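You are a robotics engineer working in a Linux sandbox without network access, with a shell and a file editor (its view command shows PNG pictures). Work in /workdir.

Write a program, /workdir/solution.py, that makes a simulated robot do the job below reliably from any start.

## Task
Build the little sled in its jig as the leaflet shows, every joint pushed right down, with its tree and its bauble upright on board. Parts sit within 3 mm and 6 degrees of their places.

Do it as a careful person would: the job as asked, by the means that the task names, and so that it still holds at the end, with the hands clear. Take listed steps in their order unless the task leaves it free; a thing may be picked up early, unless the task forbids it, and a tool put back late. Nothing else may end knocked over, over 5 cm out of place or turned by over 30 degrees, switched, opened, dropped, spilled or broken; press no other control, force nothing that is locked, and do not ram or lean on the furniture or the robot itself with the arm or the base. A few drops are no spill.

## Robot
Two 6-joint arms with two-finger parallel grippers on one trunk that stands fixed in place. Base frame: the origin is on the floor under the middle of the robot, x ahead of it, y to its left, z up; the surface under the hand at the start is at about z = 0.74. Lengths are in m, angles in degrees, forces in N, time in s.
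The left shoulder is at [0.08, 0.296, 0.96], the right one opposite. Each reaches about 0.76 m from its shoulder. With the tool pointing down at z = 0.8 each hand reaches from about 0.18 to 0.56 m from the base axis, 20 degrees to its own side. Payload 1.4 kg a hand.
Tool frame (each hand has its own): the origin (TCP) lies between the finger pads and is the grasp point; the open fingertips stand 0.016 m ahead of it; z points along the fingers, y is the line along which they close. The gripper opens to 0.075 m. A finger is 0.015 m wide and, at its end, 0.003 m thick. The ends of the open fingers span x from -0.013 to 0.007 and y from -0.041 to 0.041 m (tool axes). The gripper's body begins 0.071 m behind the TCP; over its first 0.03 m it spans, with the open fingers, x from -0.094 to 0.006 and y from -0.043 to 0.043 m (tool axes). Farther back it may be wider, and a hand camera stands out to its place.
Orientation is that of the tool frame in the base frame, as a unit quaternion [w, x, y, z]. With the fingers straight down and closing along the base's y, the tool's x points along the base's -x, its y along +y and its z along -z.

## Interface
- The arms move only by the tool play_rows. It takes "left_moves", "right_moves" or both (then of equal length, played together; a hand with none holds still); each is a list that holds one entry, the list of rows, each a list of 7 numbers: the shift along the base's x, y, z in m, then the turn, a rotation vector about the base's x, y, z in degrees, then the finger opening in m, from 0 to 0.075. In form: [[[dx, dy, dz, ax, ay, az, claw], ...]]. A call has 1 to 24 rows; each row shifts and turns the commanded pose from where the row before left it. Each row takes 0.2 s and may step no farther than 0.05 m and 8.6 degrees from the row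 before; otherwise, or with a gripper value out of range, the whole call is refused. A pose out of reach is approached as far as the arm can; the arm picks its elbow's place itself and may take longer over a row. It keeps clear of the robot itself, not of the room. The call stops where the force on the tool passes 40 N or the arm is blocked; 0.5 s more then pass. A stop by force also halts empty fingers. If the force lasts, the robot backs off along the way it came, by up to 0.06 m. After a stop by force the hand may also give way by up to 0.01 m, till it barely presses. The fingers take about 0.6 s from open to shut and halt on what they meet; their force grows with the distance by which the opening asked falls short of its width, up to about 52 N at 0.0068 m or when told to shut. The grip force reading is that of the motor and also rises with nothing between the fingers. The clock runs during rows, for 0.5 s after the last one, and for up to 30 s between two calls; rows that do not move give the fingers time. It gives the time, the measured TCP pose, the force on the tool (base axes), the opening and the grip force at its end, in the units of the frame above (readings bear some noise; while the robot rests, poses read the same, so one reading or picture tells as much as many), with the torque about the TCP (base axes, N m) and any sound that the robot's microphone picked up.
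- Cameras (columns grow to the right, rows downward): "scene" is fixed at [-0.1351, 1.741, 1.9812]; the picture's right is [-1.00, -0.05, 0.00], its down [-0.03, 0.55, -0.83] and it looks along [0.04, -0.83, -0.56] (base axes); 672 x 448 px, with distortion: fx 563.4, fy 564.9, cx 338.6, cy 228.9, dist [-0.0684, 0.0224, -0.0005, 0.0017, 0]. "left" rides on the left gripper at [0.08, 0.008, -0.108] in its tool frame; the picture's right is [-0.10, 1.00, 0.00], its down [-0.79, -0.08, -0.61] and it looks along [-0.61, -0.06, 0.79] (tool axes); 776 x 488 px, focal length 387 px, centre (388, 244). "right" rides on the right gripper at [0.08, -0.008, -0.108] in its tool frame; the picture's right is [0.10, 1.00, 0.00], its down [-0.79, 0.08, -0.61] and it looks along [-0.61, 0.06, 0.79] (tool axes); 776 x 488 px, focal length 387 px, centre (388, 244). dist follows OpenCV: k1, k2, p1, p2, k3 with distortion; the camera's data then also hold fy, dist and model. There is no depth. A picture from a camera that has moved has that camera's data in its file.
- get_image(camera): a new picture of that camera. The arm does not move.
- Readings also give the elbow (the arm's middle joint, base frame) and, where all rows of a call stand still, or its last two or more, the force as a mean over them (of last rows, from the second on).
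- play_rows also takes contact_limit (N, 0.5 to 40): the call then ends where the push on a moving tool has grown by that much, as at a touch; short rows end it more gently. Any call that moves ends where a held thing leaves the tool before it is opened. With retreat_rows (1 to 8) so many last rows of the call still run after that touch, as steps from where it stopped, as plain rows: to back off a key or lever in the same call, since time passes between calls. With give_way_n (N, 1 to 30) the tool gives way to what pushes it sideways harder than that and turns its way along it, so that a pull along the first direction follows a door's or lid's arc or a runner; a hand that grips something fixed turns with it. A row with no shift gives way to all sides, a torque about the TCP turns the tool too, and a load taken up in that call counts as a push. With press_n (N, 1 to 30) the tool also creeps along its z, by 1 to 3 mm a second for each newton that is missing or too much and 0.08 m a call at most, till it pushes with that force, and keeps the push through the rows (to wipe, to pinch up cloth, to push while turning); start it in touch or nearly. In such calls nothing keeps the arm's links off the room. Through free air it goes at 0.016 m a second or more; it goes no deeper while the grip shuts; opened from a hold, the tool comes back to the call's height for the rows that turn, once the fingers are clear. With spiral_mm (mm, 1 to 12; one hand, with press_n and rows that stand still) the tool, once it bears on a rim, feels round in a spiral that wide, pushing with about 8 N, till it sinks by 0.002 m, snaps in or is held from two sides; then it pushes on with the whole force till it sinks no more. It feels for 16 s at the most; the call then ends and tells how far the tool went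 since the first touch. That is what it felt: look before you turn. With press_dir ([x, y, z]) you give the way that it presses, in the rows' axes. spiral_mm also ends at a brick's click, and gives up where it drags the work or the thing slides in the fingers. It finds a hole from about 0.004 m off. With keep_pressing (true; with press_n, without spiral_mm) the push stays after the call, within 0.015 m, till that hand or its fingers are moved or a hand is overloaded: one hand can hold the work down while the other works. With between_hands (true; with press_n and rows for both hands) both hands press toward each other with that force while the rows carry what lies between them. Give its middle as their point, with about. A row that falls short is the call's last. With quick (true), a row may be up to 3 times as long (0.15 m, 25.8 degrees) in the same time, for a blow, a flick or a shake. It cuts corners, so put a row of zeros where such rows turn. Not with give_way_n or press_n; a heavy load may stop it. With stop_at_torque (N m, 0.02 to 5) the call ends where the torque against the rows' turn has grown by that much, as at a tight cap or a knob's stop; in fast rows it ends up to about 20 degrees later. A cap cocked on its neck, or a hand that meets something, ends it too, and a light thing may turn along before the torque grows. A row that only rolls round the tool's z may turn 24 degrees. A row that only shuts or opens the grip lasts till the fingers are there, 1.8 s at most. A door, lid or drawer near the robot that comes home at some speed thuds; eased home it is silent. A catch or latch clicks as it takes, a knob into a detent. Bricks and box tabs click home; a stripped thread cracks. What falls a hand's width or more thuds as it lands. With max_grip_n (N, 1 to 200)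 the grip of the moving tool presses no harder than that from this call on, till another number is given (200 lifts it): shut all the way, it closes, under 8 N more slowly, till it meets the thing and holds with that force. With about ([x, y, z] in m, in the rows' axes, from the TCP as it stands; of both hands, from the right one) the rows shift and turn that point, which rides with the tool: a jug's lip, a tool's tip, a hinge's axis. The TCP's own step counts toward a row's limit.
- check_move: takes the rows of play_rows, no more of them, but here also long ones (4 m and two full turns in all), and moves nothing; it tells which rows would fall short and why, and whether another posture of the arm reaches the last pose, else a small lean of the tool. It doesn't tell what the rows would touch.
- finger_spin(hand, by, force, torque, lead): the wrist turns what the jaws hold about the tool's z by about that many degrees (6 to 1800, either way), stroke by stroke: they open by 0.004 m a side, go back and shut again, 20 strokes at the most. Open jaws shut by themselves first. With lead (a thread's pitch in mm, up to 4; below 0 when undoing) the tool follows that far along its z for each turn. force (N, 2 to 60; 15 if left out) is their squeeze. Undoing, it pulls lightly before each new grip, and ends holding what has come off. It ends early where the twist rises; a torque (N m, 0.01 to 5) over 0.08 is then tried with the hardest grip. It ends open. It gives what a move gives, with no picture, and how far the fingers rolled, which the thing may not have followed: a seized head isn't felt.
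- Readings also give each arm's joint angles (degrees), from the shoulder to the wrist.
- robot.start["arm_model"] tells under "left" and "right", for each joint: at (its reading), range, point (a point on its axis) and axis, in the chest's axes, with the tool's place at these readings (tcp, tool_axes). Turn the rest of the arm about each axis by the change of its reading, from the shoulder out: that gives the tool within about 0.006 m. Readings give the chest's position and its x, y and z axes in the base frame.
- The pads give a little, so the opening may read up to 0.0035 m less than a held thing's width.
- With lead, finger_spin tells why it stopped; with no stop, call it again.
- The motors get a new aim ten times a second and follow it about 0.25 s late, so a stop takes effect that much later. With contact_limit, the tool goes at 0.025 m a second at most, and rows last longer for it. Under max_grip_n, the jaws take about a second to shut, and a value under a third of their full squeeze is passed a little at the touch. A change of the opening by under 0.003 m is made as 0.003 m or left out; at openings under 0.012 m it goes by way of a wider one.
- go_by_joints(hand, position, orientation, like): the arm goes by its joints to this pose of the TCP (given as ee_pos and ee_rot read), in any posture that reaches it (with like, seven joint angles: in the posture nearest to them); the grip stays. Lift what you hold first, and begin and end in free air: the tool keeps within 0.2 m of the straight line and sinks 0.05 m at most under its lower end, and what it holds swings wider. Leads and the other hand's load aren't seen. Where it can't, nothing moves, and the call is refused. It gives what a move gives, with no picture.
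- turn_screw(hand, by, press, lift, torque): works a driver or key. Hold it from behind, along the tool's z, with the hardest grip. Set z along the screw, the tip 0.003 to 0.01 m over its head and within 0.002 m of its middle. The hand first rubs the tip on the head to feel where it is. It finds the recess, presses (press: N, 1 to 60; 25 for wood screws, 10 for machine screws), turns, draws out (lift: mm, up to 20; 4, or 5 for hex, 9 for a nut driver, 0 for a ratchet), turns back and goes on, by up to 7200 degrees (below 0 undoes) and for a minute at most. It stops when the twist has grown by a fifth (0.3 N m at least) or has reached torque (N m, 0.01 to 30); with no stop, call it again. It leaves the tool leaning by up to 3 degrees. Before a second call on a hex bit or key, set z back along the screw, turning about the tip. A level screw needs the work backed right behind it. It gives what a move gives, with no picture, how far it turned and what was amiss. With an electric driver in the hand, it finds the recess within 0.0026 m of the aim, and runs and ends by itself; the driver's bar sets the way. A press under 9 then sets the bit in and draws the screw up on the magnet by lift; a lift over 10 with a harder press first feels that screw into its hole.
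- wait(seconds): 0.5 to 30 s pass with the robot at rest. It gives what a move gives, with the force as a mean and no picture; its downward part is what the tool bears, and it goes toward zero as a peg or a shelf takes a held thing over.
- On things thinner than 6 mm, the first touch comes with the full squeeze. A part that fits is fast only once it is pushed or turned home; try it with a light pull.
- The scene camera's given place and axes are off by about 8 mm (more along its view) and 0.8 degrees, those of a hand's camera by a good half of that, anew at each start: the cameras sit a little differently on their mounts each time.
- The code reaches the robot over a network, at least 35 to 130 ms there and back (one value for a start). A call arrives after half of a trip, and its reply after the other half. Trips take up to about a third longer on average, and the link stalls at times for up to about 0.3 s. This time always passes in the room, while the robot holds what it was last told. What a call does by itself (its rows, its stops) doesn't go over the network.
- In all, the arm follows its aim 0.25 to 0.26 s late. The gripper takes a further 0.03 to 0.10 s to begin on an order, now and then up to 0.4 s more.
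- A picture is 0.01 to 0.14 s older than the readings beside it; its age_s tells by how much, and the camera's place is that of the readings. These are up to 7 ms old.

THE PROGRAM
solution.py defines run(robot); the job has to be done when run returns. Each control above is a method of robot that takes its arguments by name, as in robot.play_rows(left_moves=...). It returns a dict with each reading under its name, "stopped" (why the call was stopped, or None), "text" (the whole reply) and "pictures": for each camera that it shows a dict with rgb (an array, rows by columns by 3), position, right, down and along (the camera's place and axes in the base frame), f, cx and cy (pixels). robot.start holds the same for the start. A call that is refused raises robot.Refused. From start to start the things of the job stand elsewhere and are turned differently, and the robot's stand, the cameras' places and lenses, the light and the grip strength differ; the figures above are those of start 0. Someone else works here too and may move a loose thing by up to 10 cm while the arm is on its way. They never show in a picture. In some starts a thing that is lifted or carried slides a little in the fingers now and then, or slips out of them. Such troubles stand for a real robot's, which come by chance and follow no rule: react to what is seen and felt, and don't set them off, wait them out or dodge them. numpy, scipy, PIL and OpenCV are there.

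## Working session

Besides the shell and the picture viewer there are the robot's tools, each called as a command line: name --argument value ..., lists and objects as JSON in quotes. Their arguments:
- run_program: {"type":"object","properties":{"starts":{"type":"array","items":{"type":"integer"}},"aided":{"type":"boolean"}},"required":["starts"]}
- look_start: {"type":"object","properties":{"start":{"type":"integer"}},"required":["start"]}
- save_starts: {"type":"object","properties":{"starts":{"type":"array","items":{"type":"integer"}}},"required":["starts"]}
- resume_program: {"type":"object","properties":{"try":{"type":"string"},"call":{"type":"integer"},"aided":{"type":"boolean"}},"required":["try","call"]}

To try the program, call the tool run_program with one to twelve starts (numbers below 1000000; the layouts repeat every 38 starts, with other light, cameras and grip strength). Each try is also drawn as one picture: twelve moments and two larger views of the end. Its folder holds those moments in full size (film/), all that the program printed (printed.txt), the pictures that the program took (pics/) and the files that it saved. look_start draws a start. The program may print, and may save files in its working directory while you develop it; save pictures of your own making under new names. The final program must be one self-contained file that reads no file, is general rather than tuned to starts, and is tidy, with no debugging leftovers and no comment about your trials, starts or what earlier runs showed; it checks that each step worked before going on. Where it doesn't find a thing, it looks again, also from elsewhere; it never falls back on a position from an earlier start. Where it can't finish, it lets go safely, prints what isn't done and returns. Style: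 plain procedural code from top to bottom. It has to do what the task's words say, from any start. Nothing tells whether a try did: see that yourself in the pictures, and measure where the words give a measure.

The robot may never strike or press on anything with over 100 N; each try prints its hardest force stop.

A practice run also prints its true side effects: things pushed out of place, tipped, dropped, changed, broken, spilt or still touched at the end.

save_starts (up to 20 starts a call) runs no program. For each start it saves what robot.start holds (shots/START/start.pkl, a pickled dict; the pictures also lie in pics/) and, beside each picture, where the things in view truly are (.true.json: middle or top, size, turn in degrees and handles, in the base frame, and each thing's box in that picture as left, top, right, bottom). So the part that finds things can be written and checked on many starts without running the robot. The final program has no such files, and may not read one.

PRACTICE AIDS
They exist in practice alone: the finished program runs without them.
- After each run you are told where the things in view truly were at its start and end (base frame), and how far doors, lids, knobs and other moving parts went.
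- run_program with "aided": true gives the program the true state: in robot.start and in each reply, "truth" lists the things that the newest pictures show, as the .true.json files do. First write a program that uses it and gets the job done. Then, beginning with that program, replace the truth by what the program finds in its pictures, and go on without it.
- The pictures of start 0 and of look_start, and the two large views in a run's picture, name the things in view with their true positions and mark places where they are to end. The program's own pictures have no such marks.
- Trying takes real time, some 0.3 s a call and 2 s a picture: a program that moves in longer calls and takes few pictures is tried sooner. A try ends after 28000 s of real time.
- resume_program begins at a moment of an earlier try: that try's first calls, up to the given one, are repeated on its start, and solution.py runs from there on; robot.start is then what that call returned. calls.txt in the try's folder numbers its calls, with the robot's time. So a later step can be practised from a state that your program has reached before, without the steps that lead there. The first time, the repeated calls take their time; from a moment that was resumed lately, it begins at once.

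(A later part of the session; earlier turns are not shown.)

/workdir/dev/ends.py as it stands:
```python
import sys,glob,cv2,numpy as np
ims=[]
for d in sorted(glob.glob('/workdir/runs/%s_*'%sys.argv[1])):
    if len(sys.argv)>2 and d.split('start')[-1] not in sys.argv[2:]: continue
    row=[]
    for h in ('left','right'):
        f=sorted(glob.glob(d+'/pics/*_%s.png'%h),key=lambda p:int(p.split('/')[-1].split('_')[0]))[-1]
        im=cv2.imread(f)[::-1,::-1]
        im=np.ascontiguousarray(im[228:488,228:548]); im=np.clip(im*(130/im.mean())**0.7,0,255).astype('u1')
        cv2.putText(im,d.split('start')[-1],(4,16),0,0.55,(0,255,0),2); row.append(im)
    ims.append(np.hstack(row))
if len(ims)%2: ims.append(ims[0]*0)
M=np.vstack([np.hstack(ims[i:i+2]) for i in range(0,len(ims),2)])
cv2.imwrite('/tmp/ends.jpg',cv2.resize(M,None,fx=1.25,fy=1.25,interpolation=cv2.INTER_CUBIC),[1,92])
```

View /tmp/ends.jpg

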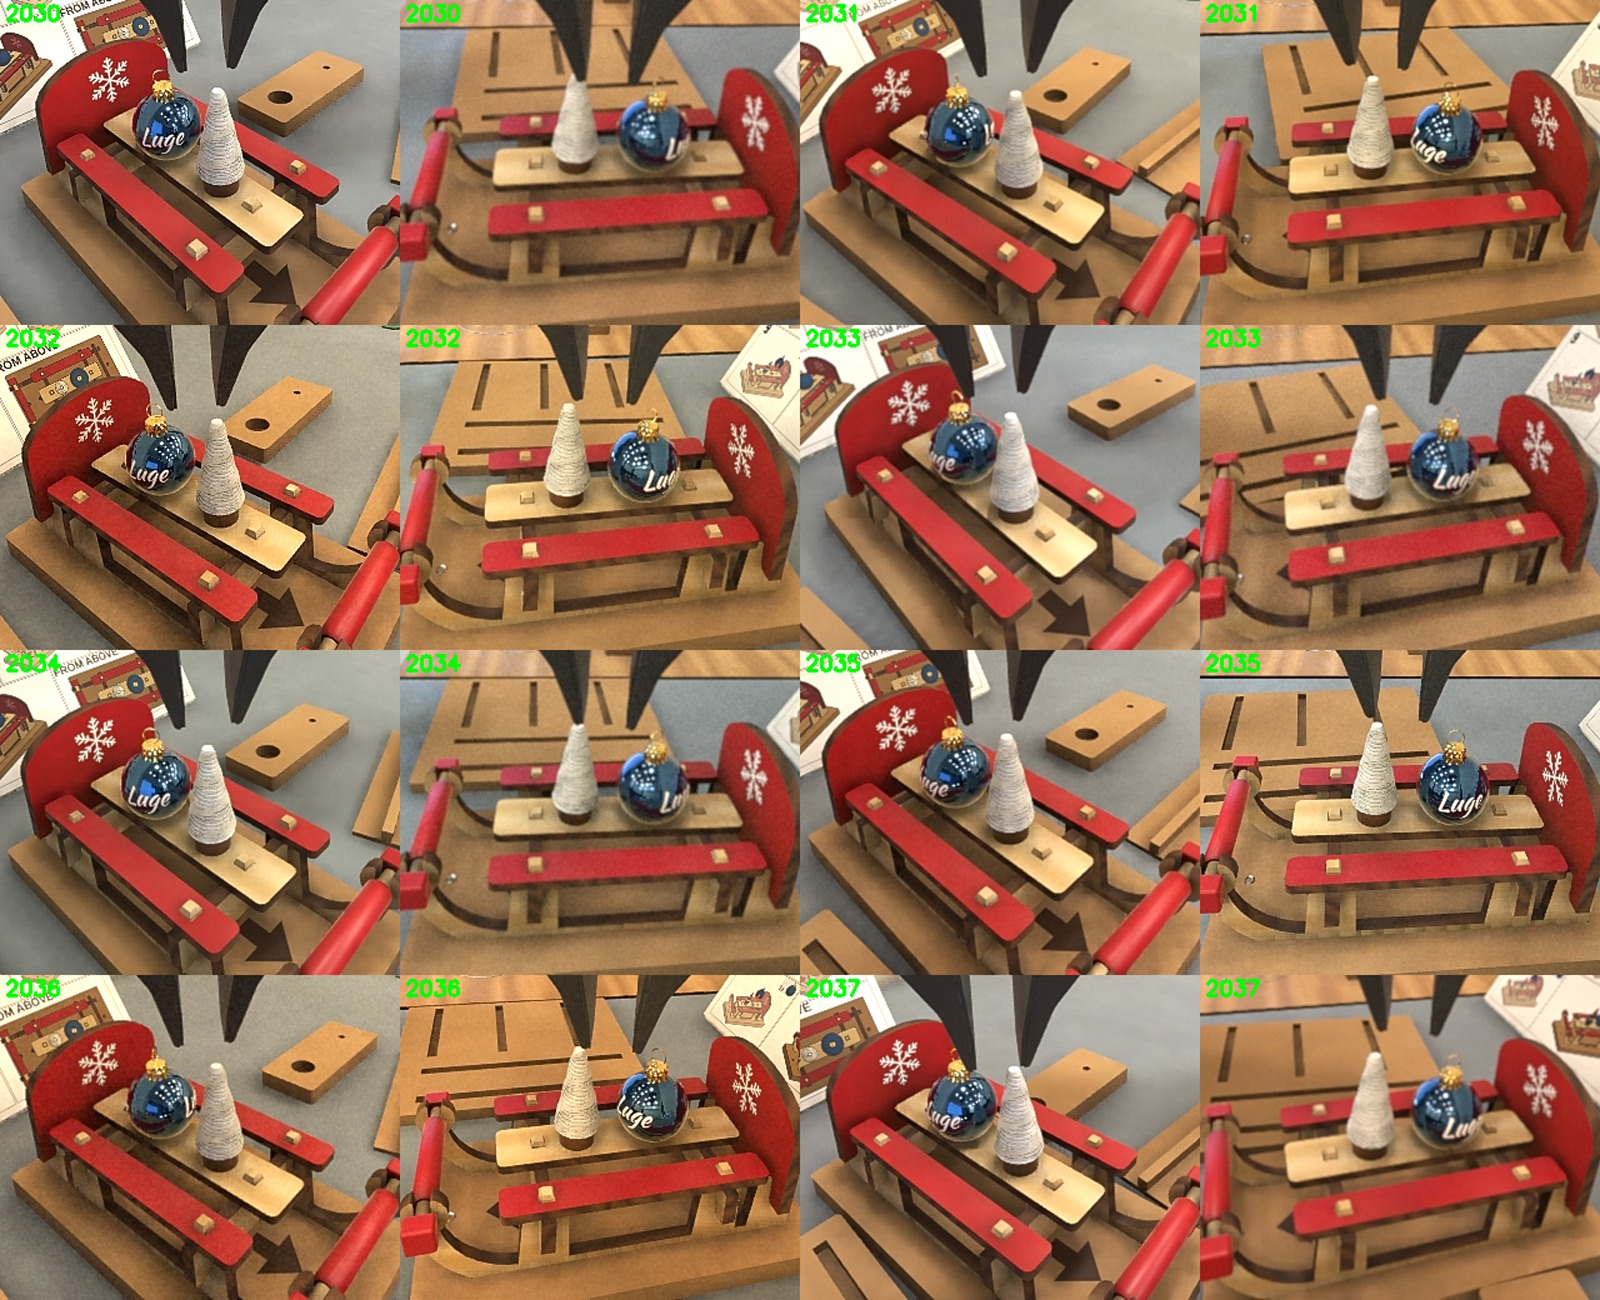

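run_program --starts '[2040,2041,2042,2043,2044,2045,2046,2047]' --aided false

```text
start 2040: the program ran to its end; ended at 979 s after 840 calls; force stops 0; side effects: none; picture: runs/091_start2040/film.png
truly, at the start (base frame, m): sled runner middle [0.416, 0.327, 0.778], turned -83.0 degrees; sled runner middle [0.422, 0.282, 0.778], turned -83.0 degrees; cross bearer middle [0.332, 0.399, 0.76], turned -83.0 degrees; cross bearer middle [0.602, 0.285, 0.756], turned 90.0 degrees; backrest middle [0.481, 0.417, 0.784], turned -83.0 degrees; narrow slat middle [0.332, 0.055, 0.756], turned -85.0 degrees; narrow slat middle [0.342, -0.064, 0.756], turned -85.0 degrees; wide slat middle [0.337, -0.004, 0.756], turned -85.0 degrees; tow bar middle [0.616, -0.062, 0.748], turned -90.0 degrees; small bauble middle [0.596, 0.094, 0.757], turned -19.0 degrees; mini yarn tree middle [0.552, -0.118, 0.777], turned -44.0 degrees; green mailer left front ear middle [0.305, -0.363, 0.741], turned to -0.0 degrees (shut 90.0, open 0.0); clear dome middle [0.387, 0.68, 0.777], turned -90.0 degrees; green mailer left outer wall middle [0.375, -0.345, 0.741], turned to -0.0 degrees (shut 90.0, open 0.0); green mailer front wall middle [0.303, -0.48, 0.741], turned to -0.0 degrees (shut 90.0, open 0.0); green mailer left wall top middle [0.375, -0.31, 0.741], turned to -0.0 degrees (shut 90.0, open 0.0)
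truly, at the end (base frame, m): sled runner middle [0.457, 0.221, 0.782], turned -90.0 degrees; sled runner middle [0.457, 0.141, 0.782], turned -90.0 degrees; cross bearer middle [0.417, 0.181, 0.795], turned 90.0 degrees; cross bearer middle [0.522, 0.181, 0.794], turned -90.0 degrees; backrest middle [0.558, 0.181, 0.818], turned -90.0 degrees; narrow slat middle [0.47, 0.139, 0.805], turned -90.0 degrees; narrow slat middle [0.47, 0.223, 0.804], turned -90.0 degrees; wide slat middle [0.47, 0.181, 0.804], turned -90.0 degrees; tow bar middle [0.354, 0.181, 0.806], turned -90.0 degrees; small bauble middle [0.443, 0.089, 0.762], turned -178.0 degrees; mini yarn tree middle [0.442, 0.182, 0.835], turned -45.0 degrees; green mailer front wall middle [0.303, -0.48, 0.741], turned to -0.0 degrees (shut 90.0, open 0.0); green mailer left front ear middle [0.305, -0.363, 0.741], turned to -0.0 degrees (shut 90.0, open 0.0); green mailer middle [0.375, -0.48, 0.741], turned -90.0 degrees; green mailer left outer wall middle [0.375, -0.345, 0.741], turned to -0.0 degrees (shut 90.0, open 0.0); slotted rack middle [0.421, 0.368, 0.745], turned -83.0 degrees
truly, parts that move: green mailer left front ear turns from 90 (shut) to 0 (open) degrees: -0 at the start, -0 to -0 on the way, -0 at the end; green mailer left outer wall turns from 90 (shut) to 0 (open) degrees: -0 at the start, -0 to -0 on the way, -0 at the end; green mailer front wall turns from 90 (shut) to 0 (open) degrees: -0 at the start, -0 to -0 on the way, -0 at the end; green mailer left wall top turns from 90 (shut) to 0 (open) degrees: -0 at the start, -0 to -0 on the way, -0 at the end; green mailer left back ear turns from 90 (shut) to 0 (open) degrees: 0 at the start, 0 to 0 on the way, 0 at the end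; green mailer left lid wing turns from 90 (shut) to 0 (open) degrees: 0 at the start, 0 to 0 on the way, 0 at the end; green mailer left inner wall turns from 90 (shut) to 0 (open) degrees: -0 at the start, -0 to -0 on the way, -0 at the end
Not done: bauble is not fitted

start 2041: the program ran to its end; ended at 1173 s after 1135 calls; force stops 0; side effects: none; picture: runs/091_start2041/film.png
truly, at the start (base frame, m): sled runner middle [0.388, 0.24, 0.778], turned -84.0 degrees; sled runner middle [0.393, 0.195, 0.778], turned -84.0 degrees; cross bearer middle [0.304, 0.313, 0.76], turned -84.0 degrees; cross bearer middle [0.374, 0.321, 0.76], turned -84.0 degrees; backrest middle [0.454, 0.33, 0.784], turned -84.0 degrees; narrow slat middle [0.301, -0.05, 0.756], turned -82.0 degrees; narrow slat middle [0.318, -0.169, 0.756], turned -82.0 degrees; wide slat middle [0.309, -0.109, 0.756], turned -82.0 degrees; tow bar middle [0.563, 0.003, 0.748], turned 65.0 degrees; small bauble middle [0.564, -0.104, 0.772], turned -6.0 degrees; mini yarn tree middle [0.524, -0.166, 0.777], turned -106.0 degrees; slat rest middle [0.309, -0.109, 0.746], turned -82.0 degrees; clear dome middle [0.337, 0.58, 0.777], turned -90.0 degrees; ornament rack middle [0.472, -0.12, 0.748], turned -90.0 degrees; name board middle [0.487, 0.54, 0.763], turned -90.0 degrees; slotted block middle [0.487, 0.54, 0.747], turned -90.0 degrees
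truly, at the end (base frame, m): sled runner middle [0.407, 0.12, 0.782], turned -90.0 degrees; sled runner middle [0.407, 0.04, 0.782], turned -90.0 degrees; cross bearer middle [0.367, 0.08, 0.794], turned 90.0 degrees; cross bearer middle [0.472, 0.08, 0.794], turned 90.0 degrees; backrest middle [0.508, 0.079, 0.819], turned -90.0 degrees; narrow slat middle [0.42, 0.038, 0.804], turned -90.0 degrees; narrow slat middle [0.42, 0.122, 0.804], turned 90.0 degrees; wide slat middle [0.42, 0.08, 0.803], turned -90.0 degrees; tow bar middle [0.304, 0.079, 0.805], turned 90.0 degrees; small bauble middle [0.44, 0.08, 0.835], turned 4.0 degrees; mini yarn tree middle [0.392, 0.08, 0.834], turned -57.0 degrees; green mailer left wall top middle [0.325, -0.41, 0.741], turned to -0.0 degrees (shut 90.0, open 0.0); green mailer left outer wall middle [0.325, -0.445, 0.741], turned to -0.0 degrees (shut 90.0, open 0.0); green mailer left inner wall middle [0.325, -0.376, 0.741], turned to -0.0 degrees (shut 90.0, open 0.0); green mailer left front ear middle [0.255, -0.463, 0.741], turned to -0.0 degrees (shut 90.0, open 0.0); green mailer left back ear middle [0.395, -0.463, 0.741], turned to 0.0 degrees (shut 90.0, open 0.0)
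truly, parts that move: green mailer left wall top turns from 90 (shut) to 0 (open) degrees: -0 at the start, -0 to -0 on the way, -0 at the end; green mailer left outer wall turns from 90 (shut) to 0 (open) degrees: -0 at the start, -0 to -0 on the way, -0 at the end; green mailer left inner wall turns from 90 (shut) to 0 (open) degrees: -0 at the start, -0 to -0 on the way, -0 at the end; green mailer left back ear turns from 90 (shut) to 0 (open) degrees: 0 at the start, 0 to 0 on the way, 0 at the end; green mailer left front ear turns from 90 (shut) to 0 (open) degrees: -0 at the start, -0 to -0 on the way, -0 at the end; green mailer left lid wing turns from 90 (shut) to 0 (open) degrees: 0 at the start, 0 to 0 on the way, 0 at the end
The sled is built.

start 2042: the program ran to its end; ended at 1044 s after 972 calls; force stops 0; side effects: none; picture: runs/091_start2042/film.png
truly, at the start (base frame, m): sled runner middle [0.437, 0.245, 0.778], turned -90.0 degrees; sled runner middle [0.437, 0.2, 0.778], turned -90.0 degrees; cross bearer middle [0.274, 0.326, 0.756], turned -113.0 degrees; cross bearer middle [0.494, 0.166, 0.756], turned -173.0 degrees; backrest middle [0.512, 0.327, 0.784], turned -90.0 degrees; narrow slat middle [0.36, -0.07, 0.756], turned -87.0 degrees; narrow slat middle [0.367, -0.19, 0.756], turned -87.0 degrees; wide slat middle [0.364, -0.13, 0.756], turned -87.0 degrees; tow bar middle [0.596, -0.048, 0.748], turned -173.0 degrees; small bauble middle [0.519, -0.075, 0.772], turned 20.0 degrees; mini yarn tree middle [0.61, -0.103, 0.777], turned -74.0 degrees; green mailer left front ear middle [0.305, -0.463, 0.741], turned to -0.0 degrees (shut 90.0, open 0.0); green mailer left wall top middle [0.375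, -0.41, 0.741], turned to -0.0 degrees (shut 90.0, open 0.0); green mailer left outer wall middle [0.375, -0.445, 0.741], turned to -0.0 degrees (shut 90.0, open 0.0); green mailer left inner wall middle [0.375, -0.376, 0.741], turned to -0.0 degrees (shut 90.0, open 0.0); green mailer front wall middle [0.303, -0.58, 0.741], turned to -0.0 degrees (shut 90.0, open 0.0)
truly, at the end (base frame, m): sled runner middle [0.457, 0.12, 0.782], turned -90.0 degrees; sled runner middle [0.457, 0.04, 0.782], turned -90.0 degrees; cross bearer middle [0.417, 0.08, 0.794], turned 90.0 degrees; cross bearer middle [0.522, 0.08, 0.794], turned -90.0 degrees; backrest middle [0.559, 0.08, 0.818], turned -90.0 degrees; narrow slat middle [0.47, 0.038, 0.804], turned -90.0 degrees; narrow slat middle [0.47, 0.122, 0.804], turned -90.0 degrees; wide slat middle [0.47, 0.08, 0.803], turned -90.0 degrees; tow bar middle [0.355, 0.08, 0.804], turned -90.0 degrees; small bauble middle [0.49, 0.08, 0.836], turned -106.0 degrees; mini yarn tree middle [0.442, 0.08, 0.834], turned -43.0 degrees; green mailer left front ear middle [0.305, -0.463, 0.741], turned to -0.0 degrees (shut 90.0, open 0.0); green mailer left wall top middle [0.375, -0.41, 0.741], turned to -0.0 degrees (shut 90.0, open 0.0); green mailer left outer wall middle [0.375, -0.445, 0.741], turned to -0.0 degrees (shut 90.0, open 0.0); green mailer left inner wall middle [0.375, -0.376, 0.741], turned to -0.0 degrees (shut 90.0, open 0.0); clear dome middle [0.387, 0.58, 0.777], turned -90.0 degrees
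truly, parts that move: green mailer left front ear turns from 90 (shut) to 0 (open) degrees: -0 at the start, -0 to -0 on the way, -0 at the end; green mailer left wall top turns from 90 (shut) to 0 (open) degrees: -0 at the start, -0 to -0 on the way, -0 at the end; green mailer left outer wall turns from 90 (shut) to 0 (open) degrees: -0 at the start, -0 to -0 on the way, -0 at the end; green mailer left inner wall turns from 90 (shut) to 0 (open) degrees: -0 at the start, -0 to -0 on the way, -0 at the end; green mailer front wall turns from 90 (shut) to 0 (open) degrees: -0 at the start, -0 to -0 on the way, -0 at the end; green mailer left back ear turns from 90 (shut) to 0 (open) degrees: 0 at the start, 0 to 0 on the way, 0 at the end; green mailer left lid wing turns from 90 (shut) to 0 (open) degrees: 0 at the start, 0 to 0 on the way, 0 at the end
The sled is built.

start 2043: the program ran to its end; ended at 867 s after 776 calls; force stops 0; side effects: none; picture: runs/091_start2043/film.png
truly, at the start (base frame, m): sled runner middle [0.469, 0.351, 0.778], turned -90.0 degrees; sled runner middle [0.469, 0.306, 0.778], turned -90.0 degrees; cross bearer middle [0.395, 0.433, 0.76], turned -90.0 degrees; cross bearer middle [0.248, 0.445, 0.756], turned 137.0 degrees; backrest middle [0.545, 0.433, 0.784], turned -90.0 degrees; narrow slat middle [0.33, 0.025, 0.756], turned -85.0 degrees; narrow slat middle [0.341, -0.094, 0.756], turned -85.0 degrees; wide slat middle [0.336, -0.034, 0.756], turned -85.0 degrees; tow bar middle [0.548, 0.092, 0.748], turned -103.0 degrees; small bauble middle [0.544, -0.043, 0.772], turned -89.0 degrees; mini yarn tree middle [0.541, -0.113, 0.777], turned 173.0 degrees; slat rest middle [0.336,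 -0.034, 0.746], turned -85.0 degrees; ornament rack middle [0.472, -0.02, 0.748], turned -90.0 degrees; slotted rack middle [0.48, 0.391, 0.745], turned -90.0 degrees; green mailer left inner wall middle [0.325, -0.276, 0.741], turned to -0.0 degrees (shut 90.0, open 0.0); green mailer left wall top middle [0.325, -0.31, 0.741], turned to -0.0 degrees (shut 90.0, open 0.0)
truly, at the end (base frame, m): sled runner middle [0.407, 0.22, 0.782], turned -90.0 degrees; sled runner middle [0.407, 0.14, 0.782], turned -90.0 degrees; cross bearer middle [0.472, 0.18, 0.794], turned 90.0 degrees; cross bearer middle [0.367, 0.18, 0.794], turned 90.0 degrees; backrest middle [0.509, 0.18, 0.818], turned -90.0 degrees; narrow slat middle [0.419, 0.138, 0.803], turned -90.0 degrees; narrow slat middle [0.42, 0.222, 0.803], turned -90.0 degrees; wide slat middle [0.419, 0.18, 0.803], turned -90.0 degrees; tow bar middle [0.304, 0.18, 0.804], turned -90.0 degrees; small bauble middle [0.439, 0.18, 0.835], turned -48.0 degrees; mini yarn tree middle [0.391, 0.18, 0.834], turned 180.0 degrees; green mailer middle [0.325, -0.48, 0.741], turned -90.0 degrees; green mailer left outer wall middle [0.325, -0.345, 0.741], turned to -0.0 degrees (shut 90.0, open 0.0); green mailer left front ear middle [0.255, -0.363, 0.741], turned to -0.0 degrees (shut 90.0, open 0.0); green mailer front wall middle [0.253, -0.48, 0.741], turned to -0.0 degrees (shut 90.0, open 0.0); green mailer left back ear middle [0.395, -0.363, 0.741], turned to 0.0 degrees (shut 90.0, open 0.0)
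truly, parts that move: green mailer left inner wall turns from 90 (shut) to 0 (open) degrees: -0 at the start, -0 to -0 on the way, -0 at the end; green mailer left wall top turns from 90 (shut) to 0 (open) degrees: -0 at the start, -0 to -0 on the way, -0 at the end; green mailer left front ear turns from 90 (shut) to 0 (open) degrees: -0 at the start, -0 to -0 on the way, -0 at the end; green mailer left outer wall turns from 90 (shut) to 0 (open) degrees: -0 at the start, -0 to -0 on the way, -0 at the end; green mailer front wall turns from 90 (shut) to 0 (open) degrees: -0 at the start, -0 to -0 on the way, -0 at the end; green mailer left back ear turns from 90 (shut) to 0 (open) degrees: 0 at the start, 0 to 0 on the way, 0 at the end; green mailer left lid wing turns from 90 (shut) to 0 (open) degrees: 0 at the start, 0 to 0 on the way, 0 at the end; green mailer back wall turns from 90 (shut) to 0 (open) degrees: -0 at the start, -0 to -0 on the way, -0 at the end
The sled is built.

start 2044: the program ran to its end; ended at 1162 s after 991 calls; force stops 0; side effects: none; picture: runs/091_start2044/film.png
truly, at the start (base frame, m): sled runner middle [0.416, 0.246, 0.778], turned -88.0 degrees; sled runner middle [0.417, 0.201, 0.778], turned -88.0 degrees; cross bearer middle [0.338, 0.326, 0.76], turned -88.0 degrees; cross bearer middle [0.257, 0.071, 0.756], turned 88.0 degrees; backrest middle [0.488, 0.33, 0.784], turned -88.0 degrees; narrow slat middle [0.312, -0.091, 0.756], turned -108.0 degrees; narrow slat middle [0.275, -0.205, 0.756], turned -108.0 degrees; wide slat middle [0.293, -0.148, 0.756], turned -108.0 degrees; tow bar middle [0.554, -0.126, 0.748], turned -97.0 degrees; small bauble middle [0.632, -0.162, 0.758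], turned 23.0 degrees; mini yarn tree middle [0.513, -0.23, 0.777], turned 32.0 degrees; green mailer left front ear middle [0.255, -0.463, 0.741], turned to -0.0 degrees (shut 90.0, open 0.0); green mailer left outer wall middle [0.325, -0.445, 0.741], turned to -0.0 degrees (shut 90.0, open 0.0); green mailer left wall top middle [0.325, -0.41, 0.741], turned to -0.0 degrees (shut 90.0, open 0.0); green mailer left inner wall middle [0.325, -0.376, 0.741], turned to -0.0 degrees (shut 90.0, open 0.0); green mailer left back ear middle [0.395, -0.463, 0.741], turned to 0.0 degrees (shut 90.0, open 0.0)
truly, at the end (base frame, m): sled runner middle [0.407, 0.119, 0.782], turned -90.0 degrees; sled runner middle [0.407, 0.039, 0.782], turned -90.0 degrees; cross bearer middle [0.367, 0.079, 0.794], turned 90.0 degrees; cross bearer middle [0.472, 0.079, 0.794], turned 90.0 degrees; backrest middle [0.509, 0.079, 0.819], turned -90.0 degrees; narrow slat middle [0.42, 0.037, 0.803], turned -90.0 degrees; narrow slat middle [0.42, 0.121, 0.804], turned 90.0 degrees; wide slat middle [0.42, 0.079, 0.803], turned -90.0 degrees; tow bar middle [0.304, 0.079, 0.804], turned -90.0 degrees; small bauble middle [0.44, 0.079, 0.836], turned -155.0 degrees; mini yarn tree middle [0.392, 0.079, 0.834], turned 88.0 degrees; green mailer left wall top middle [0.325, -0.41, 0.741], turned to -0.0 degrees (shut 90.0, open 0.0); green mailer left outer wall middle [0.325, -0.445, 0.741], turned to -0.0 degrees (shut 90.0, open 0.0); green mailer left inner wall middle [0.325, -0.376, 0.741], turned to -0.0 degrees (shut 90.0, open 0.0); green mailer left front ear middle [0.255, -0.463, 0.741], turned to -0.0 degrees (shut 90.0, open 0.0); clear dome middle [0.337, 0.58, 0.777],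 turned -90.0 degrees
truly, parts that move: green mailer left front ear turns from 90 (shut) to 0 (open) degrees: -0 at the start, -0 to -0 on the way, -0 at the end; green mailer left outer wall turns from 90 (shut) to 0 (open) degrees: -0 at the start, -0 to -0 on the way, -0 at the end; green mailer left wall top turns from 90 (shut) to 0 (open) degrees: -0 at the start, -0 to -0 on the way, -0 at the end; green mailer left inner wall turns from 90 (shut) to 0 (open) degrees: -0 at the start, -0 to -0 on the way, -0 at the end; green mailer left back ear turns from 90 (shut) to 0 (open) degrees: 0 at the start, 0 to 0 on the way, 0 at the end; green mailer left lid wing turns from 90 (shut) to 0 (open) degrees: 0 at the start, 0 to 0 on the way, 0 at the end
The sled is built.

start 2045: the program ran to its end; ended at 938 s after 811 calls; force stops 0; side effects: none; picture: runs/091_start2045/film.png
truly, at the start (base frame, m): sled runner middle [0.568, -0.149, 0.778], turned -144.0 degrees; sled runner middle [0.532, -0.175, 0.778], turned -144.0 degrees; cross bearer middle [0.483, 0.044, 0.756], turned 53.0 degrees; cross bearer middle [0.631, -0.096, 0.76], turned -144.0 degrees; backrest middle [0.679, -0.161, 0.784], turned -144.0 degrees; narrow slat middle [0.34, -0.291, 0.756], turned -134.0 degrees; narrow slat middle [0.256, -0.376, 0.756], turned -134.0 degrees; wide slat middle [0.298, -0.333, 0.756], turned -134.0 degrees; tow bar middle [0.452, -0.61, 0.748], turned -59.0 degrees; small bauble middle [0.446, -0.457, 0.772], turned -106.0 degrees; mini yarn tree middle [0.397, -0.52, 0.777], turned -162.0 degrees; slat rest middle [0.298, -0.333, 0.746], turned -134.0 degrees; ornament rack middle [0.355, -0.454, 0.748], turned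 -135.0 degrees; green mailer left inner wall middle [0.07, -0.531, 0.741], turned to -0.0 degrees (shut 90.0, open 0.0); leaflet middle [0.703, -0.432, 0.873], turned -141.0 degrees; slotted rack middle [0.606, -0.133, 0.745], turned -144.0 degrees
truly, at the end (base frame, m): sled runner middle [0.479, -0.238, 0.782], turned -135.0 degrees; sled runner middle [0.423, -0.294, 0.782], turned -135.0 degrees; cross bearer middle [0.423, -0.238, 0.794], turned 45.0 degrees; cross bearer middle [0.497, -0.312, 0.794], turned -135.0 degrees; backrest middle [0.523, -0.338, 0.818], turned -135.0 degrees; narrow slat middle [0.43, -0.305, 0.804], turned -135.0 degrees; narrow slat middle [0.49, -0.246, 0.805], turned -135.0 degrees; wide slat middle [0.46, -0.275, 0.803], turned -135.0 degrees; tow bar middle [0.378, -0.194, 0.805], turned 45.0 degrees; small bauble middle [0.474, -0.289, 0.836], turned -155.0 degrees; mini yarn tree middle [0.44, -0.255, 0.834], turned 64.0 degrees; ornament rack middle [0.355, -0.454, 0.748], turned -135.0 degrees; slat rest middle [0.298, -0.333, 0.746], turned -135.0 degrees; green mailer left inner wall middle [0.07, -0.531, 0.741], turned to -0.0 degrees (shut 90.0, open 0.0); green mailer left outer wall middle [0.021, -0.58, 0.741], turned to -0.0 degrees (shut 90.0, open 0.0); green mailer left back ear middle [0.058, -0.642, 0.741], turned to 0.0 degrees (shut 90.0, open 0.0)
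truly, parts that move: green mailer left inner wall turns from 90 (shut) to 0 (open) degrees: -0 at the start, -0 to -0 on the way, -0 at the end; green mailer left outer wall turns from 90 (shut) to 0 (open) degrees: -0 at the start, -0 to -0 on the way, -0 at the end; green mailer left back ear turns from 90 (shut) to 0 (open) degrees: 0 at the start, 0 to 0 on the way, 0 at the end; green mailer left lid wing turns from 90 (shut) to 0 (open) degrees: 0 at the start, 0 to 0 on the way, 0 at the end
The sled is built.

start 2046: the program ran to its end; ended at 1044 s after 887 calls; force stops 0; side effects: none; picture: runs/091_start2046/film.png
truly, at the start (base frame, m): sled runner middle [0.436, 0.234, 0.778], turned -93.0 degrees; sled runner middle [0.434, 0.189, 0.778], turned -93.0 degrees; cross bearer middle [0.636, 0.184, 0.756], turned 62.0 degrees; cross bearer middle [0.436, 0.419, 0.756], turned 180.0 degrees; backrest middle [0.515, 0.312, 0.784], turned -93.0 degrees; narrow slat middle [0.358, -0.047, 0.756], turned -105.0 degrees; narrow slat middle [0.327, -0.163, 0.756], turned -105.0 degrees; wide slat middle [0.343, -0.105, 0.756], turned -105.0 degrees; tow bar middle [0.62, 0.005, 0.748], turned -69.0 degrees; small bauble middle [0.574, -0.021, 0.772], turned 37.0 degrees; mini yarn tree middle [0.628, -0.207, 0.777], turned -34.0 degrees; slat rest middle [0.343, -0.105, 0.746], turned -105.0 degrees; ornament rack middle [0.503, -0.061, 0.748], turned -100.0 degrees; slotted rack middle [0.448, 0.273, 0.745], turned -93.0 degrees; green mailer left inner wall middle [0.375, -0.376, 0.741], turned to -0.0 degrees (shut 90.0, open 0.0); green mailer left wall top middle [0.375, -0.41, 0.741], turned to -0.0 degrees (shut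 90.0, open 0.0)
truly, at the end (base frame, m): sled runner middle [0.457, 0.12, 0.782], turned -90.0 degrees; sled runner middle [0.457, 0.04, 0.782], turned -90.0 degrees; cross bearer middle [0.522, 0.08, 0.794], turned -90.0 degrees; cross bearer middle [0.417, 0.08, 0.794], turned 90.0 degrees; backrest middle [0.559, 0.08, 0.818], turned -90.0 degrees; narrow slat middle [0.469, 0.038, 0.803], turned -90.0 degrees; narrow slat middle [0.469, 0.122, 0.804], turned -90.0 degrees; wide slat middle [0.469, 0.08, 0.803], turned -90.0 degrees; tow bar middle [0.354, 0.08, 0.804], turned 90.0 degrees; small bauble middle [0.489, 0.08, 0.836], turned -23.0 degrees; mini yarn tree middle [0.441, 0.08, 0.834], turned -6.0 degrees; green mailer left front ear middle [0.305, -0.463, 0.741], turned to -0.0 degrees (shut 90.0, open 0.0); green mailer left wall top middle [0.375, -0.41, 0.741], turned to -0.0 degrees (shut 90.0, open 0.0); green mailer left outer wall middle [0.375, -0.445, 0.741], turned to -0.0 degrees (shut 90.0, open 0.0); green mailer left inner wall middle [0.375, -0.376, 0.741], turned to -0.0 degrees (shut 90.0, open 0.0); clear dome middle [0.387, 0.58, 0.777], turned -90.0 degrees
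truly, parts that move: green mailer left inner wall turns from 90 (shut) to 0 (open) degrees: -0 at the start, -0 to -0 on the way, -0 at the end; green mailer left wall top turns from 90 (shut) to 0 (open) degrees: -0 at the start, -0 to -0 on the way, -0 at the end; green mailer left outer wall turns from 90 (shut) to 0 (open) degrees: -0 at the start, -0 to -0 on the way, -0 at the end; green mailer left back ear turns from 90 (shut) to 0 (open) degrees: 0 at the start, 0 to 0 on the way, 0 at the end; green mailer front wall turns from 90 (shut) to 0 (open) degrees: -0 at the start, -0 to -0 on the way, -0 at the end; green mailer left front ear turns from 90 (shut) to 0 (open) degrees: -0 at the start, -0 to -0 on the way, -0 at the end; green mailer left lid wing turns from 90 (shut) to 0 (open) degrees: 0 at the start, 0 to 0 on the way, 0 at the end; green mailer back wall turns from 90 (shut) to 0 (open) degrees: -0 at the start, -0 to -0 on the way, -0 at the end
The sled is built.

start 2047: the program ran to its end; ended at 823 s after 725 calls; force stops 0; side effects: none; picture: runs/091_start2047/film.png
truly, at the start (base frame, m): sled runner middle [0.401, 0.351, 0.778], turned -89.0 degrees; sled runner middle [0.401, 0.306, 0.778], turned -89.0 degrees; cross bearer middle [0.248, 0.238, 0.756], turned -85.0 degrees; cross bearer middle [0.49, 0.273, 0.756], turned 0.0 degrees; backrest middle [0.475, 0.434, 0.784], turned -89.0 degrees; narrow slat middle [0.296, 0.071, 0.756], turned -80.0 degrees; narrow slat middle [0.317, -0.047, 0.756], turned -80.0 degrees; wide slat middle [0.307, 0.012, 0.756], turned -80.0 degrees; tow bar middle [0.35, -0.185, 0.748], turned 17.0 degrees; small bauble middle [0.573, 0.007, 0.772], turned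 -29.0 degrees; mini yarn tree middle [0.592, -0.094, 0.777], turned -93.0 degrees; slat rest middle [0.307, 0.012, 0.746], turned -80.0 degrees; slotted rack middle [0.41, 0.391, 0.745], turned -89.0 degrees; ornament rack middle [0.472, -0.02, 0.748], turned -90.0 degrees; green mailer left inner wall middle [0.325, -0.276, 0.741], turned to -0.0 degrees (shut 90.0, open 0.0); green mailer left wall top middle [0.325, -0.31, 0.741], turned to -0.0 degrees (shut 90.0, open 0.0)
truly, at the end (base frame, m): sled runner middle [0.407, 0.22, 0.782], turned -90.0 degrees; sled runner middle [0.407, 0.141, 0.782], turned -90.0 degrees; cross bearer middle [0.367, 0.18, 0.794], turned -90.0 degrees; cross bearer middle [0.472, 0.18, 0.794], turned -90.0 degrees; backrest middle [0.509, 0.18, 0.818], turned -90.0 degrees; narrow slat middle [0.42, 0.138, 0.804], turned -90.0 degrees; narrow slat middle [0.42, 0.222, 0.803], turned -90.0 degrees; wide slat middle [0.42, 0.181, 0.803], turned -90.0 degrees; tow bar middle [0.305, 0.18, 0.805], turned 90.0 degrees; small bauble middle [0.44, 0.181, 0.835], turned 21.0 degrees; mini yarn tree middle [0.392, 0.181, 0.834], turned -70.0 degrees; green mailer middle [0.325, -0.48, 0.741], turned -90.0 degrees; green mailer left outer wall middle [0.325, -0.345, 0.741], turned to -0.0 degrees (shut 90.0, open 0.0); green mailer left front ear middle [0.255, -0.363, 0.741], turned to -0.0 degrees (shut 90.0, open 0.0); green mailer front wall middle [0.253, -0.48, 0.741], turned to -0.0 degrees (shut 90.0, open 0.0); green mailer left back ear middle [0.395, -0.363, 0.741], turned to 0.0 degrees (shut 90.0, open 0.0)
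truly, parts that move: green mailer left inner wall turns from 90 (shut) to 0 (open) degrees: -0 at the start, -0 to -0 on the way, -0 at the end; green mailer left wall top turns from 90 (shut) to 0 (open) degrees: -0 at the start, -0 to -0 on the way, -0 at the end; green mailer left front ear turns from 90 (shut) to 0 (open) degrees: -0 at the start, -0 to -0 on the way, -0 at the end; green mailer front wall turns from 90 (shut) to 0 (open) degrees: -0 at the start, -0 to -0 on the way, -0 at the end; green mailer left outer wall turns from 90 (shut) to 0 (open) degrees: -0 at the start, -0 to -0 on the way, -0 at the end; green mailer left back ear turns from 90 (shut) to 0 (open) degrees: 0 at the start, 0 to 0 on the way, 0 at the end; green mailer left lid wing turns from 90 (shut) to 0 (open) degrees: 0 at the start, 0 to 0 on the way, 0 at the end; green mailer back wall turns from 90 (shut) to 0 (open) degrees: -0 at the start, -0 to -0 on the way, -0 at the end
The sled is built.
```

```bash
cd /workdir && cmp solution.py final_v4.py && echo same; python3 dev/ends.py 091; ls runs/091_start2040 runs/091_start2040/film; ls runs/091_start2040/pics | grep png | tail -60 | tr '\n' ' '; cat dev/pp.py; sed -n 1,80p dev/replay.py
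```

```text
same
runs/091_start2040:
calls.txt
film
film.png
pics
printed.txt
solution.py

runs/091_start2040/film:
00_0s.png
01_38s.png
02_90s.png
03_127s.png
04_182s.png
05_229s.png
06_317s.png
07_390s.png
08_551s.png
09_755s.png
10_852s.png
11_979s.png
699_right.png 701_left.png 702_right.png 704_left.png 705_right.png 708_left.png 709_right.png 711_left.png 712_right.png 714_left.png 715_right.png 717_left.png 718_right.png 720_left.png 721_right.png 723_left.png 724_right.png 729_left.png 730_right.png 731_left.png 732_right.png 740_left.png 741_right.png 745_left.png 747_left.png 752_left.png 758_left.png 759_right.png 761_left.png 762_right.png 765_left.png 766_right.png 771_left.png 772_right.png 777_left.png 778_right.png 784_left.png 788_left.png 790_left.png 793_left.png 800_left.png 801_right.png 809_left.png 810_right.png 818_left.png 819_right.png 828_left.png 829_right.png 837_left.png 838_right.png 846_left.png 847_right.png 850_left.png 854_left.png 858_left.png 861_left.png 864_left.png 868_left.png 875_left.png 876_right.png import sys,glob,cv2,numpy as np
d=glob.glob('/workdir/runs/'+sys.argv[1])[0]; ims=[]
for n in sys.argv[2:]:
    f=glob.glob(d+'/pics/%03d_*.png'%int(n))[0]
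    im=np.ascontiguousarray(cv2.imread(f)[::-1,::-1]); im=np.clip(im*(120/im.mean())**0.7,0,255).astype('u1')
    im=cv2.resize(im,None,fx=0.6,fy=0.6,interpolation=cv2.INTER_AREA); cv2.putText(im,f.split('/')[-1][:-4],(4,16),0,0.55,(0,255,0),2); ims.append(im)
while len(ims)%3: ims.append(ims[0]*0)
cv2.imwrite('/tmp/v.jpg',np.vstack([np.hstack(ims[i:i+3]) for i in range(0,len(ims),3)]),[1,90])
exec(open('/workdir/dev/load.py').read())
import os,json
class Replay:
    Refused=Exception
    def __init__(s,L,pics):
        s.calls=[e for e in L if 'kw' in e]; s.n=0
        s.pics=[f for f in sorted(glob.glob(pics+'/pics/*.png')) if not os.path.basename(f).startswith('000')]
        s.start=dict(L[0]['r'],pictures={h:s.pic(pics+'/pics/000_%s.png'%h) for h in ('left','right','scene')})
    def pic(s,f): return dict(json.load(open(f[:-3]+'json')),rgb=cv2.imread(f)[...,::-1].copy())
    def __getattr__(s,name):
        def g(**kw):
            while s.calls[s.n]['call']!=name: s.n+=1
            r=dict(s.calls[s.n]['r']); s.n+=1
            if name=='get_image': r['pictures']={kw['camera']:s.pic(s.pics.pop(0))}
            return r
        return g
def exact(R):
    nominal={h:ARMS[h]['camera'].copy() for h in HANDS}
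    def look(h):
        p=STATE['robot'].get_image(camera=h)['pictures'][h]; arm=ARMS[h]
        axes = Rotation.from_matrix(np.array([p[key] for key in ("right", "down", "along")]).T).as_matrix()
        read=pose(p['position'],axes)@inv(nominal[h]); q=(1+FLEX)*joints_for(h,read)[0]-FLEX*joints_for(h,arm['aim'])[0]
        arm.update(read=read,joints=q,T=true_pose(h,q,arm['bias']))
        return expect(make_view(h,p))
    globals()['look']=look
```

View /tmp/ends.jpg

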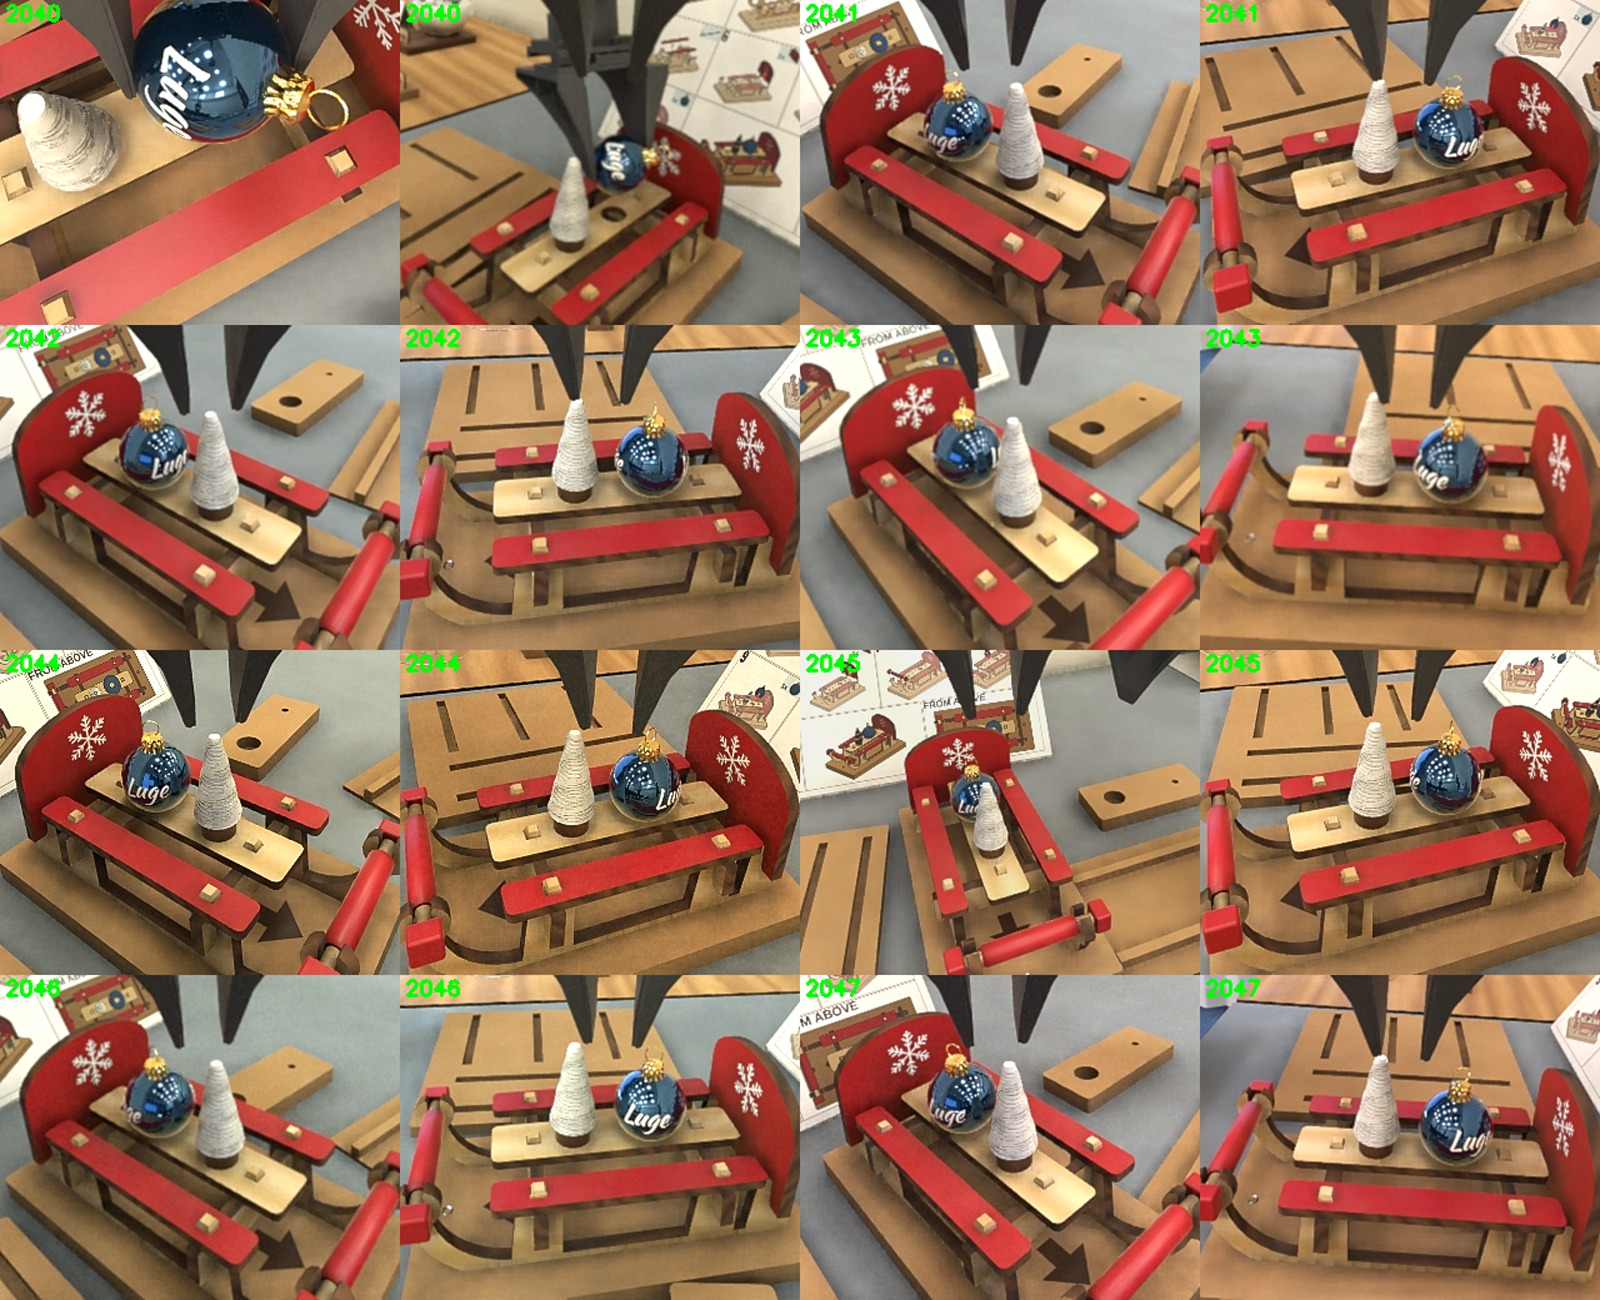

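```bash
cd /workdir && python3 dev/pp.py 091_start2040 784 793 801 810 838 847 850 858 861 864 868 876; tail -75 runs/091_start2040/calls.txt | awk '{printf "%s:%s:%s ", $1,$2,substr($4,1,4)}'
```

```text
766:846.7:play 767:847.6:play 768:848.6:play 769:848.6:get_ 770:848.8:get_ 771:850.0:play 772:851.0:play 773:852.0:play 774:852.9:play 775:854.0:play 776:855.0:play 777:856.0:play 778:856.0:get_ 779:856.1:get_ 780:857.4:play 781:858.3:play 782:859.3:play 783:860.2:play 784:861.2:play 785:862.2:play 786:863.1:play 787:863.2:get_ 788:863.3:get_ 789:864.6:play 790:865.7:play 791:866.7:play 792:871.7:play 793:873.2:play 794:874.2:play 795:875.5:play 796:875.6:get_ 797:875.7:get_ 798:877.1:play 799:882.3:play 800:882.4:get_ 801:883.5:play 802:887.7:play 803:890.5:play 804:890.6:get_ 805:892.3:play 806:897.5:play 807:897.6:get_ 808:910.5:play 809:913.1:play 810:913.1:get_ 811:914.6:play 812:915.6:play 813:915.6:get_ 814:916.9:play 815:917.8:play 816:918.8:play 817:918.9:get_ 818:921.8:play 819:922.7:play 820:924.1:play 821:929.8:play 822:934.2:play 823:938.4:play 824:938.5:get_ 825:938.6:get_ 826:946.6:play 827:954.7:play 828:958.3:play 829:959.1:play 830:960.1:play 831:962.0:play 832:962.8:play 833:965.6:play 834:967.0:play 835:968.0:play 836:968.7:play 837:969.9:play 838:975.3:play 839:978.3:play 840:979.2:play 
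```

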